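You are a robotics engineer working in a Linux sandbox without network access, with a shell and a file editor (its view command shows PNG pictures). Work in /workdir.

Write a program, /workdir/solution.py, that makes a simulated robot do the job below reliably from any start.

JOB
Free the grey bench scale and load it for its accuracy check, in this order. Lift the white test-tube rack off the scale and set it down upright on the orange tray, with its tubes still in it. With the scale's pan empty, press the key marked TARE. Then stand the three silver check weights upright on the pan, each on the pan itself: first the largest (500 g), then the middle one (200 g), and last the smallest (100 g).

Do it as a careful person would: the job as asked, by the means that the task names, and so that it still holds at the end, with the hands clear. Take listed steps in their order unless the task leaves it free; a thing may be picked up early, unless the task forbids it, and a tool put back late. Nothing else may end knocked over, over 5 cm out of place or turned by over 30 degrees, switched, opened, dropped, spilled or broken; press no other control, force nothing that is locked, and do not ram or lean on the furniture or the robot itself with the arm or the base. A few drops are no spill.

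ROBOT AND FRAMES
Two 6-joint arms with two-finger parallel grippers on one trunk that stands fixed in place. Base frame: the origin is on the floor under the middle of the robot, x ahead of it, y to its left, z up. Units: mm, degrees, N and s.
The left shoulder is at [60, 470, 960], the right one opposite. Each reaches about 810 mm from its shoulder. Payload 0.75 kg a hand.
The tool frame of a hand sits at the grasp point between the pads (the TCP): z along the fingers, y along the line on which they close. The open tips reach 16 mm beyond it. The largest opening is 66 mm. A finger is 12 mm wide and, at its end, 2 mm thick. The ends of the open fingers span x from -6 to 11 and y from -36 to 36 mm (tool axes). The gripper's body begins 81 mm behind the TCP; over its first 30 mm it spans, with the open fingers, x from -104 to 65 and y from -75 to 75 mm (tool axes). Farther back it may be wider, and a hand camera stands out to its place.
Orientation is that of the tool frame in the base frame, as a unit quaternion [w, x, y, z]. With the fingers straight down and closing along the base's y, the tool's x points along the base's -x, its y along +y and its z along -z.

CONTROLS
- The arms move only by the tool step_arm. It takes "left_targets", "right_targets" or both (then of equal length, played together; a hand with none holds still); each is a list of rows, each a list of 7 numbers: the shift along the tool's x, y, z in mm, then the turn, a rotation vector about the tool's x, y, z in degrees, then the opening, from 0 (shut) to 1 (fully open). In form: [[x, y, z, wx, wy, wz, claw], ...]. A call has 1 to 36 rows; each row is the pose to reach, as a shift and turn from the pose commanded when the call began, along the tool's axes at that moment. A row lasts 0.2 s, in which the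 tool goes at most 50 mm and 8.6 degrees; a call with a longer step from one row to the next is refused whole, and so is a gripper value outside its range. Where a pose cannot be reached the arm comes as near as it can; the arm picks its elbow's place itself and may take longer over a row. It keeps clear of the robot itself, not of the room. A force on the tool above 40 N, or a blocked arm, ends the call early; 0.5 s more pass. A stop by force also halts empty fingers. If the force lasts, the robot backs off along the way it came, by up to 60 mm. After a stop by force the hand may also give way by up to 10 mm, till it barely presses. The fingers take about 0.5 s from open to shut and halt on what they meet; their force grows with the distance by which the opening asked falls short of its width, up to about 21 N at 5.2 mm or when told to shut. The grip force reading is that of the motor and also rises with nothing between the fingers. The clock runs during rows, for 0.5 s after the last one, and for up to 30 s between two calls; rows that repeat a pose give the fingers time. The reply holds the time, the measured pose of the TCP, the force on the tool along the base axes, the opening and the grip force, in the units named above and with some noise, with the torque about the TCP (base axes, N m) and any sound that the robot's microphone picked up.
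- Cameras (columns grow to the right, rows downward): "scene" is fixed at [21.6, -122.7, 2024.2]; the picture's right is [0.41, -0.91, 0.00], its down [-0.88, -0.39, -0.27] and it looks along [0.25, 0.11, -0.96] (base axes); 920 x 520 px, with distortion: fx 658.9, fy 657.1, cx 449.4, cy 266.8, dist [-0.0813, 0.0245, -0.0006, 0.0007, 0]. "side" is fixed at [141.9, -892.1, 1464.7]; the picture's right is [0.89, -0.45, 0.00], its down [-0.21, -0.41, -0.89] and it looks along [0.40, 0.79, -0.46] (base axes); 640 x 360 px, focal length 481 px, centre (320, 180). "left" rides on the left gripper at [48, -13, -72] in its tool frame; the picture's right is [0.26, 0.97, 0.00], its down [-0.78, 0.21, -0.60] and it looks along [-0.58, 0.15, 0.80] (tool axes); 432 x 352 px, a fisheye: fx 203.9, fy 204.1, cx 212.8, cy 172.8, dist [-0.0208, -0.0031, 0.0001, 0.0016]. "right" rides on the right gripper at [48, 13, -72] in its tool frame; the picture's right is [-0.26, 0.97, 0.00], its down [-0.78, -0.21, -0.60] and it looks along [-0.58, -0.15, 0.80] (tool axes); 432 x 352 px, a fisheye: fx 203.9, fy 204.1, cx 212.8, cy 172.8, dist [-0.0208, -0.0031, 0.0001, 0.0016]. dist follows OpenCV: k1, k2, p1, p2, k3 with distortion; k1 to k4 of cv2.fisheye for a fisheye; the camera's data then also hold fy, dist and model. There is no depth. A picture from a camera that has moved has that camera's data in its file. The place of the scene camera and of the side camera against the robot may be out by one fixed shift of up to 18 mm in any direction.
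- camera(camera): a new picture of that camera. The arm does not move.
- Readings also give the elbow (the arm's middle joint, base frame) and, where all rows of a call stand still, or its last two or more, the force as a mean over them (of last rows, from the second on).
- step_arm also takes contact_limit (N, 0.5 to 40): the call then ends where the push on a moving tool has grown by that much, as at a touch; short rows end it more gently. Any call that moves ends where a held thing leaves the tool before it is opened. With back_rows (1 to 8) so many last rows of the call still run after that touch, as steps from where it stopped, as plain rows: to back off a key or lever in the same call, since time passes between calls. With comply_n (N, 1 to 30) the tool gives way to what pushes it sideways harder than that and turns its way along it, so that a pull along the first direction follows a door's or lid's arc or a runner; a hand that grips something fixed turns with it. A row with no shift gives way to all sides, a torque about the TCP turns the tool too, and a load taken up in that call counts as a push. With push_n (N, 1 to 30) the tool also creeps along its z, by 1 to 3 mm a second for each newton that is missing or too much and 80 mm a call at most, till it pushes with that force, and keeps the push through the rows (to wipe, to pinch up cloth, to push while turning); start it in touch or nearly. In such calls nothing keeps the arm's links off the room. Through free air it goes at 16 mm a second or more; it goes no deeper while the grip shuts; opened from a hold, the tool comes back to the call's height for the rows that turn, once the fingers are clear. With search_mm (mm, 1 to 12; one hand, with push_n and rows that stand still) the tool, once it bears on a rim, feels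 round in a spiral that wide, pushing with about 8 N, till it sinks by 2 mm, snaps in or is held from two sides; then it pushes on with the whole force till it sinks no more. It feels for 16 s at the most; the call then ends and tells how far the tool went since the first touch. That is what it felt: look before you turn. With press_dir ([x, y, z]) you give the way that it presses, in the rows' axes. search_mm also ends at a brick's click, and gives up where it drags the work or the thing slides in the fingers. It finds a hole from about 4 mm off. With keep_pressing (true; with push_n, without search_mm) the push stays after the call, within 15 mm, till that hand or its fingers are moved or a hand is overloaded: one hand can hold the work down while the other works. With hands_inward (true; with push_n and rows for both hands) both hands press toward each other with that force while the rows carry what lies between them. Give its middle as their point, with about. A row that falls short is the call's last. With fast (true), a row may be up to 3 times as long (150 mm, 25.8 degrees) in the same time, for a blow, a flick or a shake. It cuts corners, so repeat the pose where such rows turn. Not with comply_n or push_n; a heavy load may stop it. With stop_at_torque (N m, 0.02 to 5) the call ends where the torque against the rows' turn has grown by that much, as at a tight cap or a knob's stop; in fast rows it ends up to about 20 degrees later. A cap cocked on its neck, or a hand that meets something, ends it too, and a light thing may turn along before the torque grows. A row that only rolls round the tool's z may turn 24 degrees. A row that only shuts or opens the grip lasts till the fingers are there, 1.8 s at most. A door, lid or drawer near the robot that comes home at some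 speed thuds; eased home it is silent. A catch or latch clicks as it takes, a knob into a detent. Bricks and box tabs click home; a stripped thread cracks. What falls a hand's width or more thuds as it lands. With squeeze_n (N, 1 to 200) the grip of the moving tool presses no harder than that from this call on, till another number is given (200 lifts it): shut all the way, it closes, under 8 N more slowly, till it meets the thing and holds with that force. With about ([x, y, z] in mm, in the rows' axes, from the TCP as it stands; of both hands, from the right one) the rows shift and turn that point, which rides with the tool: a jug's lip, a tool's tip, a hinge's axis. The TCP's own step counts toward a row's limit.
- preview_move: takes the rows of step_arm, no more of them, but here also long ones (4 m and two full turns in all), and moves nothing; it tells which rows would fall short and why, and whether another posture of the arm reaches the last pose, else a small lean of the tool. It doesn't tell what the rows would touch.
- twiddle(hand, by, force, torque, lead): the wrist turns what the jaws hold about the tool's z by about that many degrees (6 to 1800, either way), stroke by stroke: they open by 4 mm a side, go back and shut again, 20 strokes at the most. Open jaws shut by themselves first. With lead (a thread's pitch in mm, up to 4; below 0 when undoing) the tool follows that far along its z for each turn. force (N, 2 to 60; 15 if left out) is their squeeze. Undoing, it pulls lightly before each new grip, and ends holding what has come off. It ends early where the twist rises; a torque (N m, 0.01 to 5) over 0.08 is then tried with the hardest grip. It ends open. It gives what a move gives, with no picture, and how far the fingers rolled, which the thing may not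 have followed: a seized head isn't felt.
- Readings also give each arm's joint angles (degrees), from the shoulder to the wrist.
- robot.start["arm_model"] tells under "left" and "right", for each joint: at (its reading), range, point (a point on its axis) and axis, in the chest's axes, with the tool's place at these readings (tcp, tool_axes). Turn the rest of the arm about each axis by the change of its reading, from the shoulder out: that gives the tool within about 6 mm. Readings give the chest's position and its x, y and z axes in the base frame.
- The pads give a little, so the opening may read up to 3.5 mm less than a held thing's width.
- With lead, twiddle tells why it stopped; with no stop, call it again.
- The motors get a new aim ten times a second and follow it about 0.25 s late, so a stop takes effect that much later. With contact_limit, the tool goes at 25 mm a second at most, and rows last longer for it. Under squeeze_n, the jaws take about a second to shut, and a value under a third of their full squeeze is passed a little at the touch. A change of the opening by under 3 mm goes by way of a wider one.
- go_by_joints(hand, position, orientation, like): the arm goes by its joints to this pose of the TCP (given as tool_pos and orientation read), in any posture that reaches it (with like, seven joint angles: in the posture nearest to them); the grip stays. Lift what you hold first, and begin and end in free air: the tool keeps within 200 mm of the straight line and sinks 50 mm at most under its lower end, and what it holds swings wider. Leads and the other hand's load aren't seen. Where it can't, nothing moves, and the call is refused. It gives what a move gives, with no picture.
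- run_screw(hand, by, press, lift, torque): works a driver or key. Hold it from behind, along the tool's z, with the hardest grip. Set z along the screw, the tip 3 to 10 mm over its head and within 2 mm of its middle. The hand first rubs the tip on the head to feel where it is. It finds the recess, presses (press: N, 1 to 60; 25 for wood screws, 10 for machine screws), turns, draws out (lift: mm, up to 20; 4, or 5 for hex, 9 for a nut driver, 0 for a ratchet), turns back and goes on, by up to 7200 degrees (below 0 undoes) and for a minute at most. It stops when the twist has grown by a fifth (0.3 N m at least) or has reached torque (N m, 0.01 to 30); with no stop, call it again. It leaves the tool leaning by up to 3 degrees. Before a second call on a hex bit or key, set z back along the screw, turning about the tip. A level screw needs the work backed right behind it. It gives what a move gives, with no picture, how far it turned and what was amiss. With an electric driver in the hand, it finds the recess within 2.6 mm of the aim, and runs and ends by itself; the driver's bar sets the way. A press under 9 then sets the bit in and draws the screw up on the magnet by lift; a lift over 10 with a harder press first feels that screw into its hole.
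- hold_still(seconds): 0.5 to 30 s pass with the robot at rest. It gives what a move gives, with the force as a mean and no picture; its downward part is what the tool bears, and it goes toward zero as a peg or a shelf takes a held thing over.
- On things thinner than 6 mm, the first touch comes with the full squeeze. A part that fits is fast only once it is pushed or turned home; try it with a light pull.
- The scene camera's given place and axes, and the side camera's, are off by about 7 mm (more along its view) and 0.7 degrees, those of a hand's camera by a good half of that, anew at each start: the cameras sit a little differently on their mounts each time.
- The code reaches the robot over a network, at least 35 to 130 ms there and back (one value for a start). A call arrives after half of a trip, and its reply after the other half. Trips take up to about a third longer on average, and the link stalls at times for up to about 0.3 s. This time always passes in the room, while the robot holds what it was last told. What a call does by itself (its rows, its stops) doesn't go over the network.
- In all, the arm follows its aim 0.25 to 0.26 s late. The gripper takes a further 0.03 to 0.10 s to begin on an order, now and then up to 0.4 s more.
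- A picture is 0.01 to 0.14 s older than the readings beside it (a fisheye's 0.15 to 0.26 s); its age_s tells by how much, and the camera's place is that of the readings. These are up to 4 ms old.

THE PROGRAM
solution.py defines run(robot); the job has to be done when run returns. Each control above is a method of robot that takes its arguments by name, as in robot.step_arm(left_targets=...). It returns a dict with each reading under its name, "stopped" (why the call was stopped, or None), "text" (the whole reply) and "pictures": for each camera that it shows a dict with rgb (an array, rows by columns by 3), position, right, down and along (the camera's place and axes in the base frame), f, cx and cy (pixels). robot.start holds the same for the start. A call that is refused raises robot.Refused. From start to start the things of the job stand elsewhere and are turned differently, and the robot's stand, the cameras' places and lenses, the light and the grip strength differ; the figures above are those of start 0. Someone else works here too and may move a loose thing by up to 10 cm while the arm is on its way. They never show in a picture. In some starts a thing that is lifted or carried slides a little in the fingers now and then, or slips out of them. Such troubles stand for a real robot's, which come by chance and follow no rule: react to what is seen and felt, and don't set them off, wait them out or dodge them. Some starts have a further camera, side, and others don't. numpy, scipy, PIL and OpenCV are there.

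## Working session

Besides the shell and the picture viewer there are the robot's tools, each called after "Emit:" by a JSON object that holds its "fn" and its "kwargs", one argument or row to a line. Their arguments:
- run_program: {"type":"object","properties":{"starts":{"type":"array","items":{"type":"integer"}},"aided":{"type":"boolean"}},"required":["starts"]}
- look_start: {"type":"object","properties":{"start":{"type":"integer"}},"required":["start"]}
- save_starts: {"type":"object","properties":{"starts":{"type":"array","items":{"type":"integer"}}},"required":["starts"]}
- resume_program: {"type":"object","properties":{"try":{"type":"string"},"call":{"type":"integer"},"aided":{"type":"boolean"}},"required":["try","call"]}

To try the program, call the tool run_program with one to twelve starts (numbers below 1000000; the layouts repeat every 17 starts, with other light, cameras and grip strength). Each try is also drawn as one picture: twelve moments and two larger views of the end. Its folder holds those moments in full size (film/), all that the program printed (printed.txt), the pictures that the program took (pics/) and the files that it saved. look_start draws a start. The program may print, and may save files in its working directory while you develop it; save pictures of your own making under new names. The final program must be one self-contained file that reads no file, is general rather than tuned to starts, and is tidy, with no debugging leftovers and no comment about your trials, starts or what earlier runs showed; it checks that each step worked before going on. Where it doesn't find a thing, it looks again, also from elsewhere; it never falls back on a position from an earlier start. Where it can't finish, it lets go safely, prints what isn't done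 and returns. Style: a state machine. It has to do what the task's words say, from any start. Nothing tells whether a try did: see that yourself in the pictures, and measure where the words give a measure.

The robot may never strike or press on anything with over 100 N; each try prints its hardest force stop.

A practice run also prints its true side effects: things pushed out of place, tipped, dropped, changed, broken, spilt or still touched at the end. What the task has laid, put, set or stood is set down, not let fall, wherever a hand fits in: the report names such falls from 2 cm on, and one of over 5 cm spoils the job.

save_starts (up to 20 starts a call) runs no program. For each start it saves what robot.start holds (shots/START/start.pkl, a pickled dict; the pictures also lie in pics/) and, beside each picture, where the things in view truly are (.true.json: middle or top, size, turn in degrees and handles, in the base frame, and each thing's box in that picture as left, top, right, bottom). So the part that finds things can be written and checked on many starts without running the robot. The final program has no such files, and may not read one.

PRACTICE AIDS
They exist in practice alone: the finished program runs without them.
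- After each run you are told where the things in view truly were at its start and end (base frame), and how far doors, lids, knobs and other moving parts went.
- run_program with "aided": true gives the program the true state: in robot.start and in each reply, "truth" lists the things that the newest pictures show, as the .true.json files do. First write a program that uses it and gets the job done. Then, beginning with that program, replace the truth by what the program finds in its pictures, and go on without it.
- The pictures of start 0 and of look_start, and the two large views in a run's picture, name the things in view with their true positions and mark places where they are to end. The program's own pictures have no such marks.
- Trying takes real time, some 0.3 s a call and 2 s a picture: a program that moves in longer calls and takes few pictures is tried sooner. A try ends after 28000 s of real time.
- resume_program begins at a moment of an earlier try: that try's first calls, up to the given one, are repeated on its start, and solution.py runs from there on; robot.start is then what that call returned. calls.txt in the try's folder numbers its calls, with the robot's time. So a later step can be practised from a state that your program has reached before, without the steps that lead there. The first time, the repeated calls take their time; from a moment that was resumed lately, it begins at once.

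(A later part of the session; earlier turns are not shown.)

Emit:
{"fn": "run_program", "kwargs": {
  "starts": [40,36,37,38,39,44,47,49],
  "aided": true
}}

```text
start 40: the program ran to its end; ended at 574 s after 283 calls; force stops 0; side effects: none; picture: runs/020_start40/film.png
truly, at the start (base frame, mm): test-tube rack middle [510.0, -140.0, 997.0], turned 180.0 degrees; orange tray middle [500.0, 190.0, 859.0], turned 0.0 degrees; tare key middle [300.0, -209.0, 902.0], slid to -0.0 (shut 0.0, open 2.0); large check weight middle [341.0, -362.0, 884.0], turned -49.0 degrees; scale pan top [480.0, -140.0, 961.0], turned -90.0 degrees; middle check weight middle [500.0, -339.0, 875.0], turned -61.0 degrees; small check weight middle [347.0, 122.0, 870.0], turned -149.0 degrees; tube cap middle [458.0, -170.0, 1079.0], turned -133.0 degrees; tube cap middle [500.0, -249.0, 1079.0], turned -135.0 degrees; empty tube middle [458.0, -170.0, 1024.0], turned -133.0 degrees; waste tube middle [500.0, -249.0, 1024.0], turned -135.0 degrees; tube cap middle [500.0, -130.0, 1079.0], turned 152.0 degrees; tube cap middle [541.0, -190.0, 1079.0], turned 134.0 degrees; empty tube middle [500.0, -130.0, 1024.0], turned 152.0 degrees; balance tube middle [541.0, -190.0, 1024.0], turned 134.0 degrees; tube cap middle [562.0, -130.0, 1079.0], turned 130.0 degrees
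truly, at the end (base frame, mm): test-tube rack middle [501.0, 190.0, 889.0], turned -180.0 degrees; orange tray middle [500.0, 190.0, 859.0], turned 0.0 degrees; tare key middle [300.0, -209.0, 902.0], slid to -0.0 (shut 0.0, open 2.0); large check weight middle [505.0, -52.0, 996.0], turned -49.0 degrees; scale pan top [480.0, -140.0, 961.0], turned -90.0 degrees; middle check weight middle [421.0, -52.0, 987.0], turned -80.0 degrees; small check weight middle [504.0, -139.0, 982.0], turned -145.0 degrees; stirring rod middle [355.0, -750.0, 853.0], turned -84.0 degrees
truly, parts that move: tare key slides from 0 (shut) to 2 (open) mm: -0 at the start, -0 to 1.5 on the way, -0 at the end; scale power key slides from 0 (shut) to 2 (open) mm: -0 at the start, -0 to -0 on the way, -0 at the end; cell light button slides from 0 (shut) to 2 (open) mm: -0 at the start, -0 to -0 on the way, -0 at the end; top drawer slides from 0 (shut) to 475 (open) mm: 0 at the start, 0 to 0 on the way, 0 at the end; second drawer slides from 0 (shut) to 475 (open) mm: 0 at the start, 0 to 0 on the way, 0 at the end; vortex mixer key slides from 0 (shut) to 2 (open) mm: -0 at the start, -0 to -0 on the way, -0 at the end
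[8] take_rack: the tray is no longer where it was
[44] carry_rack: the fingers held only a tube
[210] take_weight: the middle weight is not where it was seen
The scale is tared and loaded.
calls 283

start 36: the program ran to its end; ended at 446 s after 221 calls; force stops 0; side effects: none; picture: runs/020_start36/film.png
truly, at the start (base frame, mm): test-tube rack middle [460.0, -214.0, 997.0], turned 180.0 degrees; orange tray middle [484.0, 168.0, 859.0], turned 94.0 degrees; tare key middle [250.0, -283.0, 902.0], slid to -0.0 (shut 0.0, open 2.0); large check weight middle [398.0, -549.0, 884.0], turned -111.0 degrees; scale pan top [430.0, -214.0, 961.0], turned -90.0 degrees; middle check weight middle [455.0, -481.0, 875.0], turned 35.0 degrees; small check weight middle [294.0, 75.0, 870.0], turned 45.0 degrees; tube cap middle [408.0, -244.0, 1079.0], turned -133.0 degrees; tube cap middle [450.0, -323.0, 1079.0], turned -135.0 degrees; empty tube middle [408.0, -244.0, 1024.0], turned -133.0 degrees; tube cap middle [450.0, -204.0, 1079.0], turned 152.0 degrees; waste tube middle [450.0, -323.0, 1024.0], turned -135.0 degrees; tube cap middle [491.0, -264.0, 1079.0], turned 134.0 degrees; empty tube middle [450.0, -204.0, 1024.0], turned 152.0 degrees; balance tube middle [491.0, -264.0, 1024.0], turned 134.0 degrees; tube cap middle [512.0, -204.0, 1079.0], turned 130.0 degrees
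truly, at the end (base frame, mm): test-tube rack middle [479.0, 165.0, 889.0], turned -86.0 degrees; orange tray middle [484.0, 168.0, 859.0], turned 94.0 degrees; tare key middle [250.0, -283.0, 902.0], slid to -0.0 (shut 0.0, open 2.0); large check weight middle [372.0, -303.0, 996.0], turned -99.0 degrees; scale pan top [430.0, -214.0, 961.0], turned -90.0 degrees; middle check weight middle [449.0, -305.0, 987.0], turned 35.0 degrees; small check weight middle [451.0, -168.0, 982.0], turned 22.0 degrees
truly, parts that move: tare key slides from 0 (shut) to 2 (open) mm: -0 at the start, -0 to 1.5 on the way, -0 at the end; scale power key slides from 0 (shut) to 2 (open) mm: -0 at the start, -0 to -0 on the way, -0 at the end; monitor power button slides from 0 (shut) to 2 (open) mm: -0 at the start, -0 to -0 on the way, -0 at the end; cell light button slides from 0 (shut) to 2 (open) mm: -0 at the start, -0 to -0 on the way, -0 at the end; top drawer slides from 0 (shut) to 475 (open) mm: 0 at the start, 0 to 0 on the way, 0 at the end; second drawer slides from 0 (shut) to 475 (open) mm: 0 at the start, 0 to 0 on the way, 0 at the end
[117] take_weight: the large weight is not where it was seen
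The scale is tared and loaded.
calls 221

start 37: the program ran to its end; ended at 441 s after 213 calls; force stops 0; side effects: none; picture: runs/020_start37/film.png
truly, at the start (base frame, mm): test-tube rack middle [460.0, -317.0, 997.0], turned -180.0 degrees; orange tray middle [411.0, 121.0, 859.0], turned 133.0 degrees; tare key middle [250.0, -386.0, 902.0], slid to -0.0 (shut 0.0, open 2.0); large check weight middle [473.0, -532.0, 884.0], turned -72.0 degrees; scale pan top [430.0, -317.0, 961.0], turned -90.0 degrees; middle check weight middle [472.0, -665.0, 875.0], turned 125.0 degrees; small check weight middle [323.0, -133.0, 870.0], turned -1.0 degrees; tube cap middle [408.0, -347.0, 1079.0], turned -133.0 degrees; tube cap middle [450.0, -307.0, 1079.0], turned 152.0 degrees; empty tube middle [408.0, -347.0, 1024.0], turned -133.0 degrees; tube cap middle [450.0, -426.0, 1079.0], turned -135.0 degrees; tube cap middle [491.0, -367.0, 1079.0], turned 134.0 degrees; empty tube middle [450.0, -307.0, 1024.0], turned 152.0 degrees; waste tube middle [450.0, -426.0, 1024.0], turned -135.0 degrees; tube cap middle [512.0, -307.0, 1079.0], turned 130.0 degrees; balance tube middle [491.0, -367.0, 1024.0], turned 134.0 degrees
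truly, at the end (base frame, mm): test-tube rack middle [406.0, 118.0, 889.0], turned 133.0 degrees; orange tray middle [411.0, 121.0, 859.0], turned 133.0 degrees; tare key middle [250.0, -386.0, 902.0], slid to -0.0 (shut 0.0, open 2.0); large check weight middle [447.0, -407.0, 996.0], turned -121.0 degrees; scale pan top [430.0, -317.0, 961.0], turned -90.0 degrees; middle check weight middle [451.0, -271.0, 987.0], turned 170.0 degrees; small check weight middle [374.0, -314.0, 982.0], turned 112.0 degrees; stirring rod middle [305.0, -900.0, 853.0], turned -84.0 degrees
truly, parts that move: tare key slides from 0 (shut) to 2 (open) mm: -0 at the start, -0 to 1.5 on the way, -0 at the end; scale power key slides from 0 (shut) to 2 (open) mm: -0 at the start, -0 to -0 on the way, -0 at the end; cell light button slides from 0 (shut) to 2 (open) mm: -0 at the start, -0 to -0 on the way, -0 at the end; top drawer slides from 0 (shut) to 475 (open) mm: 0 at the start, 0 to 0 on the way, 0 at the end; vortex mixer key slides from 0 (shut) to 2 (open) mm: -0 at the start, -0 to -0 on the way, -0 at the end; second drawer slides from 0 (shut) to 475 (open) mm: 0 at the start, 0 to 0 on the way, 0 at the end; vortex cup slides from 0 (shut) to 3 (open) mm: -0 at the start, -0 to -0 on the way, -0 at the end
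The scale is tared and loaded.
calls 213

start 38: the program ran to its end; ended at 498 s after 245 calls; force stops 0; side effects: none; picture: runs/020_start38/film.png
truly, at the start (base frame, mm): test-tube rack middle [510.0, -320.0, 997.0], turned 180.0 degrees; orange tray middle [514.0, 121.0, 859.0], turned -80.0 degrees; tare key middle [300.0, -389.0, 902.0], slid to -0.0 (shut 0.0, open 2.0); large check weight middle [545.0, -528.0, 884.0], turned -107.0 degrees; scale pan top [480.0, -320.0, 961.0], turned -90.0 degrees; middle check weight middle [644.0, -579.0, 875.0], turned -78.0 degrees; small check weight middle [426.0, -143.0, 870.0], turned 26.0 degrees; tube cap middle [458.0, -350.0, 1079.0], turned -133.0 degrees; empty tube middle [458.0, -350.0, 1024.0], turned -133.0 degrees; tube cap middle [500.0, -310.0, 1079.0], turned 152.0 degrees; tube cap middle [500.0, -429.0, 1079.0], turned -135.0 degrees; empty tube middle [500.0, -310.0, 1024.0], turned 152.0 degrees; tube cap middle [541.0, -370.0, 1079.0], turned 134.0 degrees; scale power key middle [300.0, -245.0, 902.0], slid to -0.0 (shut 0.0, open 2.0); waste tube middle [500.0, -429.0, 1024.0], turned -135.0 degrees; tube cap middle [562.0, -310.0, 1079.0], turned 130.0 degrees
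truly, at the end (base frame, mm): test-tube rack middle [515.0, 120.0, 889.0], turned -80.0 degrees; orange tray middle [514.0, 121.0, 859.0], turned -80.0 degrees; tare key middle [300.0, -389.0, 902.0], slid to -0.0 (shut 0.0, open 2.0); large check weight middle [499.0, -408.0, 996.0], turned -152.0 degrees; scale pan top [480.0, -320.0, 961.0], turned -90.0 degrees; middle check weight middle [500.0, -272.0, 987.0], turned -60.0 degrees; small check weight middle [422.0, -316.0, 982.0], turned 93.0 degrees
truly, parts that move: tare key slides from 0 (shut) to 2 (open) mm: -0 at the start, -0 to 1.5 on the way, -0 at the end; scale power key slides from 0 (shut) to 2 (open) mm: -0 at the start, -0 to -0 on the way, -0 at the end; cell light button slides from 0 (shut) to 2 (open) mm: -0 at the start, -0 to -0 on the way, -0 at the end; top drawer slides from 0 (shut) to 475 (open) mm: 0 at the start, 0 to 0 on the way, 0 at the end; vortex mixer key slides from 0 (shut) to 2 (open) mm: -0 at the start, -0 to -0 on the way, -0 at the end
[206] take_weight: the small weight is not where it was seen
The scale is tared and loaded.
calls 245

start 39: the program ran to its end; ended at 509 s after 242 calls; force stops 0; side effects: none; picture: runs/020_start39/film.png
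truly, at the start (base frame, mm): test-tube rack middle [410.0, -233.0, 997.0], turned 180.0 degrees; orange tray middle [365.0, 227.0, 859.0], turned -148.0 degrees; tare key middle [200.0, -302.0, 902.0], slid to -0.0 (shut 0.0, open 2.0); large check weight middle [290.0, -524.0, 884.0], turned 30.0 degrees; scale pan top [380.0, -233.0, 961.0], turned -90.0 degrees; middle check weight middle [462.0, -574.0, 875.0], turned 119.0 degrees; small check weight middle [372.0, -16.0, 870.0], turned 40.0 degrees; tube cap middle [400.0, -342.0, 1079.0], turned -135.0 degrees; waste tube middle [400.0, -342.0, 1024.0], turned -135.0 degrees; tube cap middle [358.0, -263.0, 1079.0], turned -133.0 degrees; tube cap middle [441.0, -283.0, 1079.0], turned 134.0 degrees; empty tube middle [358.0, -263.0, 1024.0], turned -133.0 degrees; cell light button middle [558.0, -460.0, 1140.0], slid to -0.0 (shut 0.0, open 2.0); tube cap middle [400.0, -223.0, 1079.0], turned 152.0 degrees; balance tube middle [441.0, -283.0, 1024.0], turned 134.0 degrees; tube cap middle [462.0, -223.0, 1079.0], turned 130.0 degrees
truly, at the end (base frame, mm): test-tube rack middle [365.0, 225.0, 889.0], turned -148.0 degrees; orange tray middle [365.0, 227.0, 859.0], turned -148.0 degrees; tare key middle [200.0, -302.0, 902.0], slid to -0.0 (shut 0.0, open 2.0); large check weight middle [401.0, -325.0, 996.0], turned 74.0 degrees; scale pan top [380.0, -233.0, 961.0], turned -90.0 degrees; middle check weight middle [403.0, -189.0, 987.0], turned 163.0 degrees; small check weight middle [325.0, -230.0, 982.0], turned 100.0 degrees; stirring rod middle [255.0, -950.0, 853.0], turned -84.0 degrees
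truly, parts that move: tare key slides from 0 (shut) to 2 (open) mm: -0 at the start, -0 to 1.5 on the way, -0 at the end; cell light button slides from 0 (shut) to 2 (open) mm: -0 at the start, -0 to -0 on the way, -0 at the end; scale power key slides from 0 (shut) to 2 (open) mm: -0 at the start, -0 to -0 on the way, -0 at the end; top drawer slides from 0 (shut) to 475 (open) mm: 0 at the start, 0 to 0 on the way, 0 at the end; second drawer slides from 0 (shut) to 475 (open) mm: 0 at the start, 0 to 0 on the way, 0 at the end; vortex mixer key slides from 0 (shut) to 2 (open) mm: -0 at the start, -0 to -0 on the way, -0 at the end; vortex cup slides from 0 (shut) to 3 (open) mm: -0 at the start, -0 to -0 on the way, -0 at the end
[38] carry_rack: the load of the right hand slipped
[41] carry_rack: the fingers held only a tube
The scale is tared and loaded.
calls 242

start 44: the program ran to its end; ended at 1223 s after 390 calls; force stops 0; side effects: none; picture: runs/020_start44/film.png
truly, at the start (base frame, mm): test-tube rack middle [510.0, 501.0, 997.0], turned -180.0 degrees; orange tray middle [500.0, 831.0, 859.0], turned 0.0 degrees; tare key middle [300.0, 432.0, 902.0], slid to -0.0 (shut 0.0, open 2.0); large check weight middle [321.0, 301.0, 884.0], turned 117.0 degrees; scale pan top [480.0, 501.0, 961.0], turned -90.0 degrees; middle check weight middle [663.0, 322.0, 875.0], turned -54.0 degrees; small check weight middle [364.0, 845.0, 870.0], turned 138.0 degrees; tube cap middle [458.0, 471.0, 1079.0], turned -133.0 degrees; tube cap middle [500.0, 392.0, 1079.0], turned -135.0 degrees; empty tube middle [458.0, 471.0, 1024.0], turned -133.0 degrees; spray bottle trigger middle [533.0, -570.0, 1075.0], turned to -0.0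 degrees (shut 0.0, open 20.0); tube cap middle [500.0, 511.0, 1079.0], turned 152.0 degrees; waste tube middle [500.0, 392.0, 1024.0], turned -135.0 degrees; tube cap middle [541.0, 451.0, 1079.0], turned 134.0 degrees; empty tube middle [500.0, 511.0, 1024.0], turned 152.0 degrees; sponge middle [365.0, -445.0, 866.0]
truly, at the end (base frame, mm): test-tube rack middle [503.0, 832.0, 889.0], turned 180.0 degrees; orange tray middle [500.0, 831.0, 859.0], turned 0.0 degrees; tare key middle [300.0, 432.0, 902.0], slid to -0.0 (shut 0.0, open 2.0); large check weight middle [321.0, 301.0, 884.0], turned 117.0 degrees; scale pan top [480.0, 501.0, 961.0], turned -90.0 degrees; middle check weight middle [663.0, 322.0, 875.0], turned -54.0 degrees; small check weight middle [364.0, 845.0, 870.0], turned 138.0 degrees; scale power key middle [300.0, 576.0, 902.0], slid to -0.0 (shut 0.0, open 2.0); tube cap middle [451.0, 803.0, 971.0], turned -133.0 degrees; empty tube middle [451.0, 803.0, 916.0], turned -133.0 degrees; tube cap middle [492.0, 723.0, 971.0], turned -135.0 degrees
truly, parts that move: tare key slides from 0 (shut) to 2 (open) mm: -0 at the start, -0 to 1.5 on the way, -0 at the end; spray bottle trigger turns from 0 (shut) to 20 (open) degrees: -0 at the start, -0 to -0 on the way, -0 at the end; scale power key slides from 0 (shut) to 2 (open) mm: -0 at the start, -0 to -0 on the way, -0 at the end; centrifuge start key slides from 0 (shut) to 2 (open) mm: -0 at the start, -0 to -0 on the way, -0 at the end; centrifuge stop key slides from 0 (shut) to 2 (open) mm: -0 at the start, -0 to -0 on the way, -0 at the end; cell light button slides from 0 (shut) to 2 (open) mm: -0 at the start, -0 to -0 on the way, -0 at the end; top drawer slides from 0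 (shut) to 475 (open) mm: 0 at the start, 0 to 0 on the way, 0 at the end; second drawer slides from 0 (shut) to 475 (open) mm: 0 at the start, 0 to 0 on the way, 0 at the end
[104] take_weight: the large weight is not where it was seen
[134] survey: not found: large
[152] take_weight: the large weight is out of reach
[172] take_weight: the large weight is out of reach
[200] survey: not found: large
[227] survey: not found: large
[254] survey: not found: large
[281] survey: not found: large
[308] survey: not found: large
[335] survey: not found: large
[362] survey: not found: large
[389] survey: not found: large
Not done: standing the large weight on the pan, standing the middle weight on the pan, standing the small weight on the pan
calls 390

start 47: the program ran to its end; ended at 405 s after 208 calls; force stops 2, the hardest at 40 N; side effects: none; picture: runs/020_start47/film.png
truly, at the start (base frame, mm): test-tube rack middle [541.0, 180.0, 997.0], turned -180.0 degrees; orange tray middle [533.0, 545.0, 859.0], turned 0.0 degrees; tare key middle [331.0, 111.0, 902.0], slid to -0.0 (shut 0.0, open 2.0); large check weight middle [412.0, -110.0, 884.0], turned -66.0 degrees; scale pan top [511.0, 180.0, 961.0], turned -90.0 degrees; middle check weight middle [588.0, -52.0, 875.0], turned -9.0 degrees; small check weight middle [330.0, 436.0, 870.0], turned -9.0 degrees; tube cap middle [489.0, 150.0, 1079.0], turned -133.0 degrees; scale power key middle [331.0, 255.0, 902.0], slid to -0.0 (shut 0.0, open 2.0); tube cap middle [531.0, 190.0, 1079.0], turned 152.0 degrees; empty tube middle [489.0, 150.0, 1024.0], turned -133.0 degrees; stirring rod middle [305.0, -500.0, 853.0], turned -84.0 degrees; empty tube middle [531.0, 190.0, 1024.0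], turned 152.0 degrees; lab beaker middle [520.0, -470.0, 897.0], turned -90.0 degrees; tube cap middle [593.0, 190.0, 1079.0], turned 130.0 degrees; tube cap middle [572.0, 130.0, 1079.0], turned 134.0 degrees
truly, at the end (base frame, mm): test-tube rack middle [533.0, 545.0, 889.0], turned -180.0 degrees; orange tray middle [533.0, 545.0, 859.0], turned 0.0 degrees; tare key middle [331.0, 111.0, 902.0], slid to -0.0 (shut 0.0, open 2.0); large check weight middle [527.0, 139.0, 996.0], turned -46.0 degrees; scale pan top [511.0, 180.0, 961.0], turned -90.0 degrees; middle check weight middle [452.0, 91.0, 987.0], turned -8.0 degrees; small check weight middle [453.0, 180.0, 982.0], turned -31.0 degrees; sponge middle [315.0, -795.0, 866.0]; spray bottle trigger middle [483.0, -920.0, 1075.0], turned to -0.0 degrees (shut 0.0, open 20.0)
truly, parts that move: tare key slides from 0 (shut) to 2 (open) mm: -0 at the start, -0 to 1.5 on the way, -0 at the end; scale power key slides from 0 (shut) to 2 (open) mm: -0 at the start, -0 to -0 on the way, -0 at the end; spray bottle trigger turns from 0 (shut) to 20 (open) degrees: -0 at the start, -0 to -0 on the way, -0 at the end; cell light button slides from 0 (shut) to 2 (open) mm: -0 at the start, -0 to -0 on the way, -0 at the end; top drawer slides from 0 (shut) to 475 (open) mm: 0 at the start, 0 to 0 on the way, 0 at the end; second drawer slides from 0 (shut) to 475 (open) mm: 0 at the start, 0 to 0 on the way, 0 at the end; vortex mixer key slides from 0 (shut) to 2 (open) mm: -0 at the start, -0 to -0 on the way, -0 at the end; vortex cup slides from 0 (shut) to 3 (open) mm: -0 at the start, -0 to -0 on the way, -0 at the end
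[115] carry_weight: the left hand stopped in row 4 (left hand): the force on the tool passed its limit at 40 N (the readings are from after the stop); the commanded pose is now the measured one
[116] carry_weight: the left hand stopped in row 5 (left hand): the force on the tool passed its limit at 40 N (the readings are from after the stop); the commanded pose is now the measured one
The scale is tared and loaded.
calls 208

start 49: the program ran to its end; ended at 377 s after 182 calls; force stops 0; side effects: none; picture: runs/020_start49/film.png
truly, at the start (base frame, mm): test-tube rack middle [510.0, 188.0, 997.0], turned -180.0 degrees; orange tray middle [528.0, 528.0, 859.0], turned -173.0 degrees; tare key middle [300.0, 119.0, 902.0], slid to -0.0 (shut 0.0, open 2.0); large check weight middle [316.0, -2.0, 884.0], turned 95.0 degrees; scale pan top [480.0, 188.0, 961.0], turned -90.0 degrees; middle check weight middle [520.0, -61.0, 875.0], turned -95.0 degrees; small check weight middle [347.0, 501.0, 870.0], turned -78.0 degrees; tube cap middle [458.0, 158.0, 1079.0], turned -133.0 degrees; tube cap middle [500.0, 198.0, 1079.0], turned 152.0 degrees; empty tube middle [458.0, 158.0, 1024.0], turned -133.0 degrees; empty tube middle [500.0, 198.0, 1024.0], turned 152.0 degrees; scale power key middle [300.0, 263.0, 902.0], slid to -0.0 (shut 0.0, open 2.0); tube cap middle [562.0, 198.0, 1079.0], turned 130.0 degrees; tube cap middle [541.0, 138.0, 1079.0], turned 134.0 degrees; tube cap middle [500.0, 79.0, 1079.0], turned -135.0 degrees; empty tube middle [562.0, 198.0, 1024.0], turned 130.0 degrees
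truly, at the end (base frame, mm): test-tube rack middle [524.0, 528.0, 889.0], turned -173.0 degrees; orange tray middle [528.0, 528.0, 859.0], turned -173.0 degrees; tare key middle [300.0, 119.0, 902.0], slid to -0.0 (shut 0.0, open 2.0); large check weight middle [501.0, 100.0, 996.0], turned 28.0 degrees; scale pan top [480.0, 188.0, 961.0], turned -90.0 degrees; middle check weight middle [420.0, 100.0, 987.0], turned -72.0 degrees; small check weight middle [462.0, 233.0, 982.0], turned -100.0 degrees; stirring rod middle [355.0, -650.0, 853.0], turned -84.0 degrees
truly, parts that move: tare key slides from 0 (shut) to 2 (open) mm: -0 at the start, -0 to 1.5 on the way, -0 at the end; scale power key slides from 0 (shut) to 2 (open) mm: -0 at the start, -0 to -0 on the way, -0 at the end; cell light button slides from 0 (shut) to 2 (open) mm: -0 at the start, -0 to -0 on the way, -0 at the end; top drawer slides from 0 (shut) to 475 (open) mm: 0 at the start, 0 to 0 on the way, 0 at the end
The scale is tared and loaded.
calls 182
```

```bash
cd /workdir; ls; ls dev dev/parts runs | head -150; wc -l dev/parts/*.py; cat dev/cfg.json
```

```text
dev
pics
runs
shots
solution.py
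start0
dev:
__pycache__
a.png
aided.py
an1.py
an2.py
an3.py
an4.py
b.png
calib.py
cam.py
cfg.json
ed.py
err.pkl
err.txt
err2.pkl
fing.pkl
fing.py
fing2.py
fitrack.py
green.py
handm.py
logs.py
m0.png
m1.png
m2.png
main.py
mk.sh
mont.py
parts
rect.py
solution_wrap.py
summ.py
t_9.py
t_blind.py
t_cal.py
t_cal2.py
t_dr.py
t_ev.py
t_find.py
t_ft.py
t_h3.py
t_h4.py
t_h5.py
t_hand.py
t_lie.py
t_look.py
t_ly2.py
t_nr.py
t_nw.py
t_plan.py
t_pn.py
t_pr.py
t_rack.py
t_rank.py
t_rt.py
t_sc.py
t_scene.py
t_sw.py
t_tr.py
t_tray.py
t_wcal.py
t_whand.py
t_wscene.py
t_wscene2.py
t_wscene3.py
wrap.py
x.py

dev/parts:
a_base.py
b_fingers.py
c_rack.py
d_arm.py
e_hand.py
m_plan.py
n_room.py
o_find.py
p_moves.py
r_job.py

runs:
002_start12
003_start12
005_start2
005_start5
006_start5
007_start5
008_start13
008_start15
008_start16
008_start5
009_start15
009_start5
010_start15
011_start0
011_start1
011_start10
011_start13
011_start4
011_start9
012_start0
012_start10
013_start1
013_start10
013_start13
013_start15
014_start10
014_start13
014_start15
014_start2
014_start3
014_start4
014_start5
014_start6
015_start10
015_start15
015_start4
015_start5
016_start11
016_start13
016_start7
016_start8
017_start0
017_start11
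017_start12
017_start14
017_start16
017_start3
017_start7
017_start8
017_start9
018_start17
018_start29
018_start7
018_start9
019_start35
019_start40
020_start36
020_start37
020_start38
020_start39
020_start40
020_start44
020_start47
020_start49
  249 dev/parts/a_base.py
   57 dev/parts/b_fingers.py
  153 dev/parts/c_rack.py
   51 dev/parts/d_arm.py
  181 dev/parts/e_hand.py
  132 dev/parts/m_plan.py
  118 dev/parts/n_room.py
  179 dev/parts/o_find.py
  185 dev/parts/p_moves.py
  536 dev/parts/r_job.py
 1841 total
{}
```

```bash
cd /workdir; cat dev/parts/r_job.py
```

```text
# ---------------------------------------------------------------- the job

DOWNWARD = np.array([0.0, 0.0, -1.0])
PINCHED_WIDTH = 42.5
EMPTY_WIDTH = 5.0
WHOLE_BENCH = (400, 1150)  # half the length and width of the area in which things are sought
EXACT = [3, 3, 1.5, 0.6, 0.6, 0.8]  # spreads of poses that the hands learn from
ONLY_LEVEL = [500, 500, 1.5, 0.6, 0.6, 100]
MAX_TROUBLES = 12  # in any one step of the job


class Job:
    """The state machine. Each state is a method that gives the next one, or raises Trouble."""

    def __init__(self, robot):
        self.link = Link(robot)
        self.hands = [Hand(self.link, name) for name in ("left", "right")]
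        self.room = Room()
        self.scene_error = None  # how far the scene camera's stated height is out
        self.backdrop = None  # the scene camera's view before the last load was taken up
        self.fallen = {}  # for each thing that has left a hand unbidden, the pose in which it was last held
        self.misses = []  # weights that a hand did not find where they had seemed to be
        self.pinch = None  # the grip on the rack while it is held
        self.goal = self.places = None  # where the load is to go, and where else it might
        self.placed = set()  # the things that a hand has set down, and has not taken up since
        self.tared = False
        self.troubles = 0

    def run(self):
        state = self.survey
        while state:
            try:
                state = state()
            except (Trouble, ValueError) as trouble:
                print(f"{state.__name__}: {trouble}")
                self.troubles += 1
                state = self.recover
            if self.troubles >= MAX_TROUBLES:
                self.troubles, state = 0, self.give_up

    def left_to_do(self):
        """The steps that are not done, in their order."""
        steps = {"rack": "rack" in self.placed and self.room.rack_on_tray(), "tare": self.tared}
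        steps |= {size: size in self.placed and self.room.on_pan(size) for size in WEIGHTS}
        return [step for step, done in steps.items() if not done]

    def note_fallen(self, name, place):
        self.fallen[name] = place
        self.placed.discard(name)
        self.room.weights.pop(name, None)
        if name == "rack":
            self.room.rack = None

    def note_placed(self, name):
        self.placed.add(name)
        self.fallen.pop(name, None)
        self.troubles = max(self.troubles - MAX_TROUBLES // 2, 0)

    # -- moving about

    @property
    def holder(self):
        return next((hand for hand in self.hands if hand.load), None)

    def other(self, hand):
        return self.hands[hand is self.hands[0]]

    def go(self, hand, goal, speed=200, without=()):
        """Moves a hand to a stance, round the things and the other hand."""
        solids = self.room.solids((*without, hand.load and hand.load.name))
        solids += [block_planes(self.other(hand).tool, *block) for block in (*HAND_BLOCKS, FINGER_BLOCK)]
        (hand.carry if hand.load else hand.follow)(route(hand, goal, solids, self.room.hazard), speed)

    def park(self, hand):
        """Takes an empty hand out to its own side."""
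        rest = from_polar(hand, np.array([280, 85 * np.sign(hand.base[1]), 1170, 0, 15, 0]))
        if not hand.load and gap(hand.tool, rest)[0] > 60:
            self.go(hand, rest)
            hand.grip(FULL_OPENING)

    def travel(self, hand, goal, speed=200, without=()):
        self.park(self.other(hand))
        self.go(hand, goal, speed, without)

    def look_at(self, hands, place, distance, heading=0, zoom=1):
        """Brings one of some hands to see a place; gives the hand and its view."""
        hand, tool = plan_look(hands, self.room, place, distance, heading)
        hand.grip(FULL_OPENING)
        self.travel(hand, tool)
        return hand, hand.look(zoom)

    def let_go(self, hand, distance):
        """Opens the fingers and draws them back."""
        hand.load = None
        hand.grip(hand.opening)
        hand.move(hand.tool @ shift(0, 0, -distance), 50)

    def back_off(self, hand):
        """Frees a hand whose fingers are set for work, by drawing it back along them."""
        if hand.claw < 1:
            with contextlib.suppress(Trouble):
                self.let_go(hand, 60)

    def empty_hands(self):
        """Sets down what is held, in its refuge if that can be reached, and takes the hands away."""
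        for hand in self.hands:
            if hand.load:
                with contextlib.suppress(Trouble):
                    self.go(hand, shift(0, 0, 20) @ hand.load.refuge @ inverse(hand.load.held), 80)
                with contextlib.suppress(Trouble):
                    hand.feel(DOWNWARD, 240)
            self.back_off(hand)
            with contextlib.suppress(Trouble):
                self.park(hand)

    # -- looking over the bench

    def scene_view(self):
        view = View(self.link.picture("scene"), zoom=2)
        if self.scene_error is None:
            tray = locate_tray(view, shift(500, 0, TRAY_RIM), WHOLE_BENCH, [20, 20, 20, 0.01, 0.01, 5])
            self.scene_error = None if tray is None else tray[2, 3] - TRAY_RIM
        view.pose = shift(0, 0, -(self.scene_error or 0)) @ view.pose
        return view

    def views(self, last_seen):
        """Pictures of the bench: from the scene camera, and then from the hands, first of the given places."""
        yield self.scene_view()
        yield self.scene_view()
        x, y = (480, 0) if self.room.pan is None else self.room.pan[:2, 3]
        sweep = [(x + ahead, y + aside, BENCH + 30) for aside in (-290, 290, -480, 520) for ahead in (-90, 100)]
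        for place in [*last_seen, (x, y, PAN_TOP), *sweep]:
            try:
                view = self.look_at(self.hands, place, 260, zoom=2)[1]
            except Trouble:
                continue
            yield view

    def see_scale(self, view):
        """Notes the scale and the bench's edge, which stay where they are; tells whether they are known."""
        room = self.room
        if room.pan is None:
            pan = locate_scale(view, shift(450, 0, PAN_TOP + KEY[2, 3]), WHOLE_BENCH, LEVEL)
            room.pan = None if pan is None else level(*pan[:2, 3], PAN_TOP, yaw_of(pan))
        if room.pan is not None and room.front is None:
            room.front = locate_front(view, room.pan)
        return room.front is not None

    def see_tray(self, view):
        tray = locate_tray(view, shift(500, 0, TRAY_RIM), WHOLE_BENCH, LEVEL)
        if tray is not None:
            self.room.tray = levelled(tray)
        return tray is not None

    def see_rack(self, view):
        """Notes the rack, on the pan or lower down. A pose known from near by is kept if this view agrees with it."""
        room = self.room
        if room.rack is not None:
            rack = sight_rack(view, [levelled(room.rack)], (150, 150))
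            if rack is not None and np.less(gap(rack, levelled(room.rack)), (28, 6)).all():
                return True
        decks = PAN_TOP + RACK_HEIGHT, TRAY_FLOOR + RACK_HEIGHT
        rack = sight_rack(view, [shift(*room.pan[:2, 3], z) for z in decks], (300, 750))
        if view.fisheye and "rack" in self.fallen:
            guess = level(*self.fallen["rack"][:2, 3], np.mean(decks), yaw_of(self.fallen["rack"]))
            rack = search_rack(view, guess, guess[:3, 3])
        if rack is not None:
            room.rack = rack
        return rack is not None

    def see_weights(self, view, sizes):
        """Notes those of some weights that a view shows, and gives their names."""
        room = self.room
        near = lattice(np.arange(-14, 15, 2), np.arange(-14, 15, 2), [0]).reshape(-1, 3)
        found = sight_weights(view, {size: moved(room.weights[size], near) for size in sizes if size in self.placed}, [])
        view.hide(block_points(*TUBES_BLOCK), room.rack, 0)
        for size, place in (room.weights | found).items():
            if size in found or size not in sizes:
                view.hide(block_points(*weight_block(size)), place, 0)
        for size in self.fallen.keys() & sizes:
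            found |= sight_weights(view, {size: self.fallen_poses(view, size)}, self.misses)
        view.hide(block_points(*SCALE_BLOCK), room.pan, 0)
        standing = moved(np.eye(4), room.bench_points(2.5))
        found |= sight_weights(view, {size: standing for size in sizes if size not in self.placed | set(found)}, self.misses)
        room.weights.update(found)
        return set(found)

    def fallen_poses(self, view, size):
        """The poses that a fallen weight may have, on the bench or the pan: near its fall, where the scene has changed."""
        feet = np.r_[self.room.bench_points(3), self.room.pan_points(3)]
        feet = feet[np.linalg.norm((feet - self.fallen[size][:3, 3])[:, :2], axis=1) < 350]
        if self.backdrop and not view.fisheye:
            change = cv2.blur(np.abs(cv2.GaussianBlur(view.grey - self.backdrop.grey, (0, 0), 1.5)), (11, 11))
            feet = feet[view.sample(change, view.pixels(feet + [0, 0, WEIGHTS[size][0] / 2])) > 8]
        attitudes = np.array([np.eye(4)] + [lying(size, yaw) for yaw in range(0, 360, 15)])
        return moved(attitudes[:, None], feet).reshape(-1, 4, 4)

    # -- the states

    def survey(self):
        """Finds, with the hands out of the way, what is done and what the next step needs."""
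        for hand in self.hands:
            self.park(hand)
        room, seen = self.room, set()
        needed = {"scale", "tray", "rack", *self.placed, *self.left_to_do()[:1]} - {"tare"}
        last_seen = {"rack": room.rack} | room.weights | self.fallen
        for view in self.views(last_seen[name][:3, 3] for name in needed if name not in seen and last_seen.get(name) is not None):
            for name, see in (("scale", self.see_scale), ("tray", self.see_tray), ("rack", self.see_rack)):
                if name not in seen and (name != "rack" or "scale" in seen) and see(view):
                    seen.add(name)
            if seen >= {"scale", "tray", "rack"}:
                seen |= self.see_weights(view, [size for size in WEIGHTS if size not in seen])
            if seen >= needed:
                if not self.fallen and not view.fisheye:
                    self.backdrop = view
                return self.choose
        for size in set(room.weights) - seen:
            self.note_fallen(size, room.weights[size])
        raise Trouble("not found: " + ", ".join(sorted(needed - seen)))

    def choose(self):
        steps = self.left_to_do()
        if not steps:
            return self.finish
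        if steps[0] in WEIGHTS:
            return self.take_weight if steps[0] in self.room.weights else self.survey
        return self.take_rack if steps[0] == "rack" else self.press_tare

    def sight_scale(self, hand, view):
        """The pose of the TARE key in a hand's view, from which the hand also learns its errors."""
        key = self.room.pan @ KEY
        pan = locate_scale(view, key, (100, 100), [10, 10, 10, 4, 4, 4])
        if pan is None:
            raise Trouble(f"the {hand.name} hand does not see the scale's keys")
        return hand.learn("key" if "scale" in hand.sightings else "scale", pan @ KEY, key, [2, 2, 1.5, 0.6, 1, 0.5])

    def calibrate(self, hand):
        """Has a hand look at the scale's panel, and so learn where it truly is."""
        middle = apply(self.room.pan @ KEY, [25, 72, 0])
        self.sight_scale(*self.look_at([hand], middle, 210, (0, 40, -40)[self.troubles % 3]))

    def sight_tray(self, hand):
        """Has a hand look at the tray, to learn its errors at that end of the bench, provided that the tray stays put."""
        known = self.room.tray
        _, view = self.look_at([hand], known[:3, 3], 280, (0, 40, -40)[self.troubles % 3])
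        tray = locate_tray(view, known, TRAY_HALF + 70, [10, 10, 10, 4, 4, 4])
        self.park(hand)
        if tray is None or not self.see_tray(self.scene_view()) or gap(self.room.tray, known)[0] > 5:
            raise Trouble("the tray is no longer where it was")
        hand.learn("tray", tray, known, EXACT)

    def view_rack(self, hand):
        """A hand's view, less what the other hand hides of it."""
        view, other = hand.look(), self.other(hand)
        if other.load:
            for block in (*HAND_BLOCKS, FINGER_BLOCK):
                view.hide(block_points(*block), other.tool, 5)
        return view

    def pinch_rack(self, hand, grip, refuge):
        """Guides a hand by its pictures down onto one end of the rack and shuts it, unless the rack proves to be elsewhere."""
        room, tool, known = self.room, pinch(*grip), self.room.rack
        hand.grip(PINCH_OPENING)
        self.travel(hand, vantage(hand, shift(0, 0, 30) @ known @ tool @ shift(20, 0, -60)))
        for height, lean, rise in ((62, 6, 18), (25, 3, 9)):
            view = self.view_rack(hand)
            rack = locate_rack(view, [room.rack], lean, rise)
            if rack is None:
                rack = search_rack(view, room.rack, hand.tool[:3, 3])
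            if rack is None:
                raise Trouble("the rack is no longer where it was")
            if np.greater(gap(rack, room.rack), (35, 9)).any():
                room.rack = rack
                self.troubles += 1
                return False
            if "rack" not in self.fallen:
                rack = hand.learn(f"rack {height}", rack, known, EXACT if gap(rack, known)[0] < 10 else ONLY_LEVEL)
            room.rack = rack
            hand.settle(rack @ tool @ shift(0, 0, -height), 1.5, 40)
        for height in (6, -4, -PINCH_DEPTH):
            rack = track_rack(self.view_rack(hand), room.rack, hand.tool)
            if rack is None or gap(rack, room.rack)[0] > 12:
                raise Trouble("the rack was lost from sight")
            room.rack = rack
            (hand.settle if height > -PINCH_DEPTH else hand.move)(rack @ tool @ shift(0, 0, -height), speed=35)
        hand.grip(0, 4)
        if abs(hand.width - PINCHED_WIDTH) > 4:
            raise Trouble(f"the fingers shut to {hand.width:.0f} mm, which is not the rack's end")
        self.placed.discard("rack")
        hand.load, self.pinch = Load("rack", RACK_BLOCK, inverse(hand.tool) @ room.rack, refuge), grip
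        return True

    def check_rack(self, hand):
        """Sees how the rack lies in the hand now, or hangs on a tube that the fingers have caught; gives the view."""
        if hand.width < EMPTY_WIDTH:
            raise Trouble("the rack is no longer in the hand")
        view, guess = hand.look(), hand.tool @ hand.load.held
        rack = track_rack(view, guess, hand.tool) if hand.width > PINCHED_WIDTH - 8 else None
        if rack is None:
            rack = search_rack(view, shift(0, 0, -20) @ guess, hand.tool[:3, 3])
        if rack is None:
            rack = sight_rack(self.scene_view(), [shift(*guess[:2, 3], PAN_TOP + RACK_HEIGHT)], (200, 200))
        if rack is None:
            raise Trouble("the rack is not seen in the hand")
        hand.load.held, self.room.rack = inverse(hand.tool) @ rack, rack
        return view

    def lift_rack(self, hand, height):
        """Levels the rack with its deck at a height, and does so again once it has sagged in the fingers."""
        lifted = level(*self.room.rack[:2, 3], height, yaw_of(self.room.rack))
        hand.settle(lifted @ inverse(hand.load.held), 2.5, 40)
        self.check_rack(hand)
        hand.settle(lifted @ inverse(hand.load.held), 2.5, 40)

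    def take_rack(self):
        legs = plan_rack(self.hands, self.room)
        hand, grip, _ = legs[0]
        if "tray" not in legs[-1][0].sightings:
            self.sight_tray(legs[-1][0])
            return self.take_rack
        if "scale" not in hand.sightings:
            self.calibrate(hand)
            return self.take_rack
        if not self.pinch_rack(hand, grip, levelled(self.room.rack)):
            return self.take_rack
        self.lift_rack(hand, apply(self.room.rack, block_points(*RACK_BLOCK))[:, 2].max() + 20)
        return self.carry_rack

    def carry_rack(self):
        """Takes the rack to the tray, or to where the other hand can take it over."""
        hand = self.holder
        self.check_rack(hand)
        if hand.width < PINCHED_WIDTH - 8 and self.room.bears_rack():
            self.let_go(hand, 60)
            raise Trouble("the fingers held only a tube")
        legs = plan_rack(self.hands, self.room, (hand, self.pinch))
        self.goal, target = legs[-1], legs[0][2]
        if len(legs) == 1:
            self.travel(hand, shift(0, 0, 45) @ target @ inverse(hand.load.held), 100)
            return self.set_rack
        if gap(target, self.room.rack)[0] < 10:
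            return self.pass_rack
        self.travel(hand, target @ inverse(hand.load.held), 100)
        return self.carry_rack

    def pass_rack(self):
        giver = self.holder
        if not self.pinch_rack(*self.goal):
            return self.carry_rack
        self.let_go(giver, 38)
        giver.move(vantage(giver, shift(0, 0, 45) @ giver.tool))
        self.park(giver)
        self.lift_rack(self.holder, PASSING_HEIGHT)
        return self.carry_rack

    def set_rack(self):
        """Centres the rack over the tray by the hand's pictures, and lowers it till the tray bears it."""
        hand, room = self.holder, self.room
        known, bed = room.tray, inverse(room.tray) @ self.goal[2]
        view = self.scene_view()
        view.hide(block_points(*TUBES_BLOCK), hand.tool @ hand.load.held, 6)
        for block in (*HAND_BLOCKS, FINGER_BLOCK):
            view.hide(block_points(*block), hand.tool, 8)
        seen = self.see_tray(view)
        if gap(room.tray, known)[0] > 10 or abs(wrap(yaw_of(room.tray) - yaw_of(known), 180)) > 4:
            self.troubles += 1
            return self.carry_rack
        room.tray = known
        for height in (40, 18, 7):
            view = self.check_rack(hand)
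            view.hide(block_points(*RACK_BLOCK), room.rack)
            tray = track_tray(view, room.tray, [6, 6, 2, 0.5, 0.5, 0.7], 1 if seen else 2)
            if tray is not None:
                room.tray = level(*tray[:2, 3], TRAY_RIM, yaw_of(tray))
            elif height > 20 and not seen:
                return self.find_tray
            hand.settle(shift(0, 0, height) @ room.tray @ bed @ inverse(hand.load.held), 1.5, 40)
        if not hand.feel(DOWNWARD, 24):
            raise Trouble("the tray was not felt under the rack")
        room.rack = hand.tool @ hand.load.held
        self.note_placed("rack")
        self.let_go(hand, 38)
        hand.move(vantage(hand, shift(0, 0, 50) @ hand.tool))
        room.rack = locate_rack(hand.look(), [room.rack], 4.5, 12)
        return self.survey

    def find_tray(self):
        """Holds the rack aside, for the scene camera to see where the tray is now."""
        hand = self.holder
        aside = polar(hand, hand.tool)
        aside[1:3] = aside[1] - 55 * np.sign(hand.base[1]), PASSING_HEIGHT + 10
        self.travel(hand, from_polar(hand, aside), 100)
        self.see_tray(self.scene_view())
        self.troubles += 1
        return self.carry_rack

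    def press_tare(self):
        """Presses the key with shut fingers, till it clicks and a little farther."""
        if any(place[2, 3] > PAN_TOP - 20 for place in self.room.weights.values()):
            raise Trouble("the pan is not empty")
        hand, touch = plan_key(self.hands, self.room)
        if not hand.sightings:
            self.calibrate(hand)
        self.travel(hand, standing_off(self.room.pan @ KEY @ touch))
        key = self.sight_scale(hand, hand.look())
        hand.grip(0)
        hand.settle(key @ shift(0, 0, 25) @ touch, 2)
        self.link.sounds = ""
        hand.settle(key @ shift(0, 0, 7) @ touch)
        for _ in range(8):
            self.tared = "click" in self.link.sounds
            hand.move(shift(*(-1.5 if self.tared else -3) * key[:3, 2]) @ hand.tool, 20)
            if self.tared:
                break
        hand.move(standing_off(key @ touch))
        if not self.tared:
            raise Trouble("the TARE key did not click")
        return self.survey

    def reserved(self, size):
        sizes = list(WEIGHTS)
        return reserve(self.hands, self.room, sizes[sizes.index(size) + 1:])

    def take_weight(self):
        """Guides a hand by its pictures round the body of the next weight, and lifts it a little."""
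        room, size = self.room, self.left_to_do()[0]
        diameter, known = WEIGHTS[size][0], room.weights[size]
        plan = plan_weight(self.hands, room, size, self.reserved(size))
        if plan is None:
            self.misses.append((size, known))
            raise Trouble(f"the {size} weight is out of reach")
        hand, tool, _, self.places = plan
        if not hand.sightings:
            self.calibrate(hand)
            return self.take_weight
        grip = inverse(known) @ tool
        hand.grip(diameter + PLAY)
        self.travel(hand, standing_off(tool))
        for reach, back in ((27, 35), (9, 0)):
            weight = locate_weight(hand.look(), size, room.weights[size], reach, 0.27)
            if weight is None:
                self.misses.append((size, known))
                raise Trouble(f"the {size} weight is not where it was seen")
            if back and np.linalg.norm((weight - known)[:2, 3]) > 14:
                room.weights[size] = at_rest(moved(weight, [0, 0, known[2, 3] - weight[2, 3]]))
                return self.take_weight
            room.weights[size] = at_rest(hand.learn(size, weight, known, [3, 3, 2.5, 3, 3, 500]) if back else weight)
            hand.settle(room.weights[size] @ grip @ shift(0, 0, -back), 1 + back / 35)
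        hand.grip(0, 4)
        if not -4 < hand.width - diameter < 2:
            self.misses.append((size, known))
            raise Trouble(f"the fingers shut to {hand.width:.0f} mm, which is not the {size} weight")
        held = inverse(hand.tool) @ room.weights[size]
        held[1, 3] = 0
        self.placed.discard(size)
        hand.load = Load(size, weight_block(size), held, room.weights[size])
        hand.move(shift(0, 0, 18) @ hand.tool, 40)
        return self.carry_weight

    def check_weight(self, hand):
        """Tells by the fingers' width whether the weight has slid down to its knob since the last check, and notes it."""
        load = hand.load
        diameter, height = WEIGHTS[load.name]
        if hand.width < EMPTY_WIDTH:
            raise Trouble(f"the {load.name} weight is no longer in the hand")
        pads = (hand.tool @ shift(TIP[0], 0, TIP[2] - 4))[:3, 3]
        slid = hand.width < diameter - 4.5 and apply(inverse(hand.tool @ load.held), pads)[2] < 0.8 * height
        if slid:
            load.held = inverse(hand.tool) @ shift(*pads - [0, 0, 0.9 * height])
            self.places = pan_places(self.room, load.name, self.reserved(load.name))
        return slid

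    def carry_weight(self):
        hand = self.holder
        size = hand.load.name
        self.check_weight(hand)
        cost, self.goal = plan_spot(hand, self.room, size, inverse(hand.load.held), self.places, 5)
        if cost > 1000:
            raise Trouble(f"there is no room to set the {size} weight down")
        self.travel(hand, shift(0, 0, 32) @ self.goal, 100)
        return self.carry_weight if self.check_weight(hand) else self.set_weight

    def set_weight(self):
        """Lowers the weight till the pan bears it."""
        hand, room = self.holder, self.room
        size = hand.load.name
        hand.settle(shift(0, 0, 20) @ self.goal, 2)
        if self.check_weight(hand):
            return self.carry_weight
        hand.move(shift(0, 0, 10) @ self.goal, 30)
        if not hand.feel(DOWNWARD, 27):
            raise Trouble(f"nothing was felt under the {size} weight")
        room.weights[size] = at_rest(self.goal @ hand.load.held)
        if room.on_pan(size):
            self.note_placed(size)
        self.let_go(hand, 35)
        hand.move(standing_off(self.goal))
        return self.survey

    def recover(self):
        """After a trouble: frees the empty hands, and goes on with what is still held."""
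        for hand in self.hands:
            if hand.load and hand.width < EMPTY_WIDTH:
                self.note_fallen(hand.load.name, hand.tool @ hand.load.held)
                hand.load = None
            if not hand.load:
                self.back_off(hand)
        if self.holder is None:
            return self.survey
        load = self.holder.load
        load.troubles += 1
        if load.troubles > 3:
            return self.start_over
        self.park(self.other(self.holder))
        return self.carry_rack if load.name == "rack" else self.carry_weight

    def start_over(self):
        """Puts down what is held, to take it anew."""
        self.empty_hands()
        return self.survey

    def give_up(self):
        self.empty_hands()
        return self.finish

    def finish(self):
        words = {"rack": "standing the rack on the tray", "tare": "pressing TARE",
                 **{size: f"standing the {size} weight on the pan" for size in WEIGHTS}}
        steps = self.left_to_do()
        print("Not done: " + ", ".join(words[step] for step in steps) if steps else "The scale is tared and loaded.")


def run(robot):
    Job(robot).run()
```

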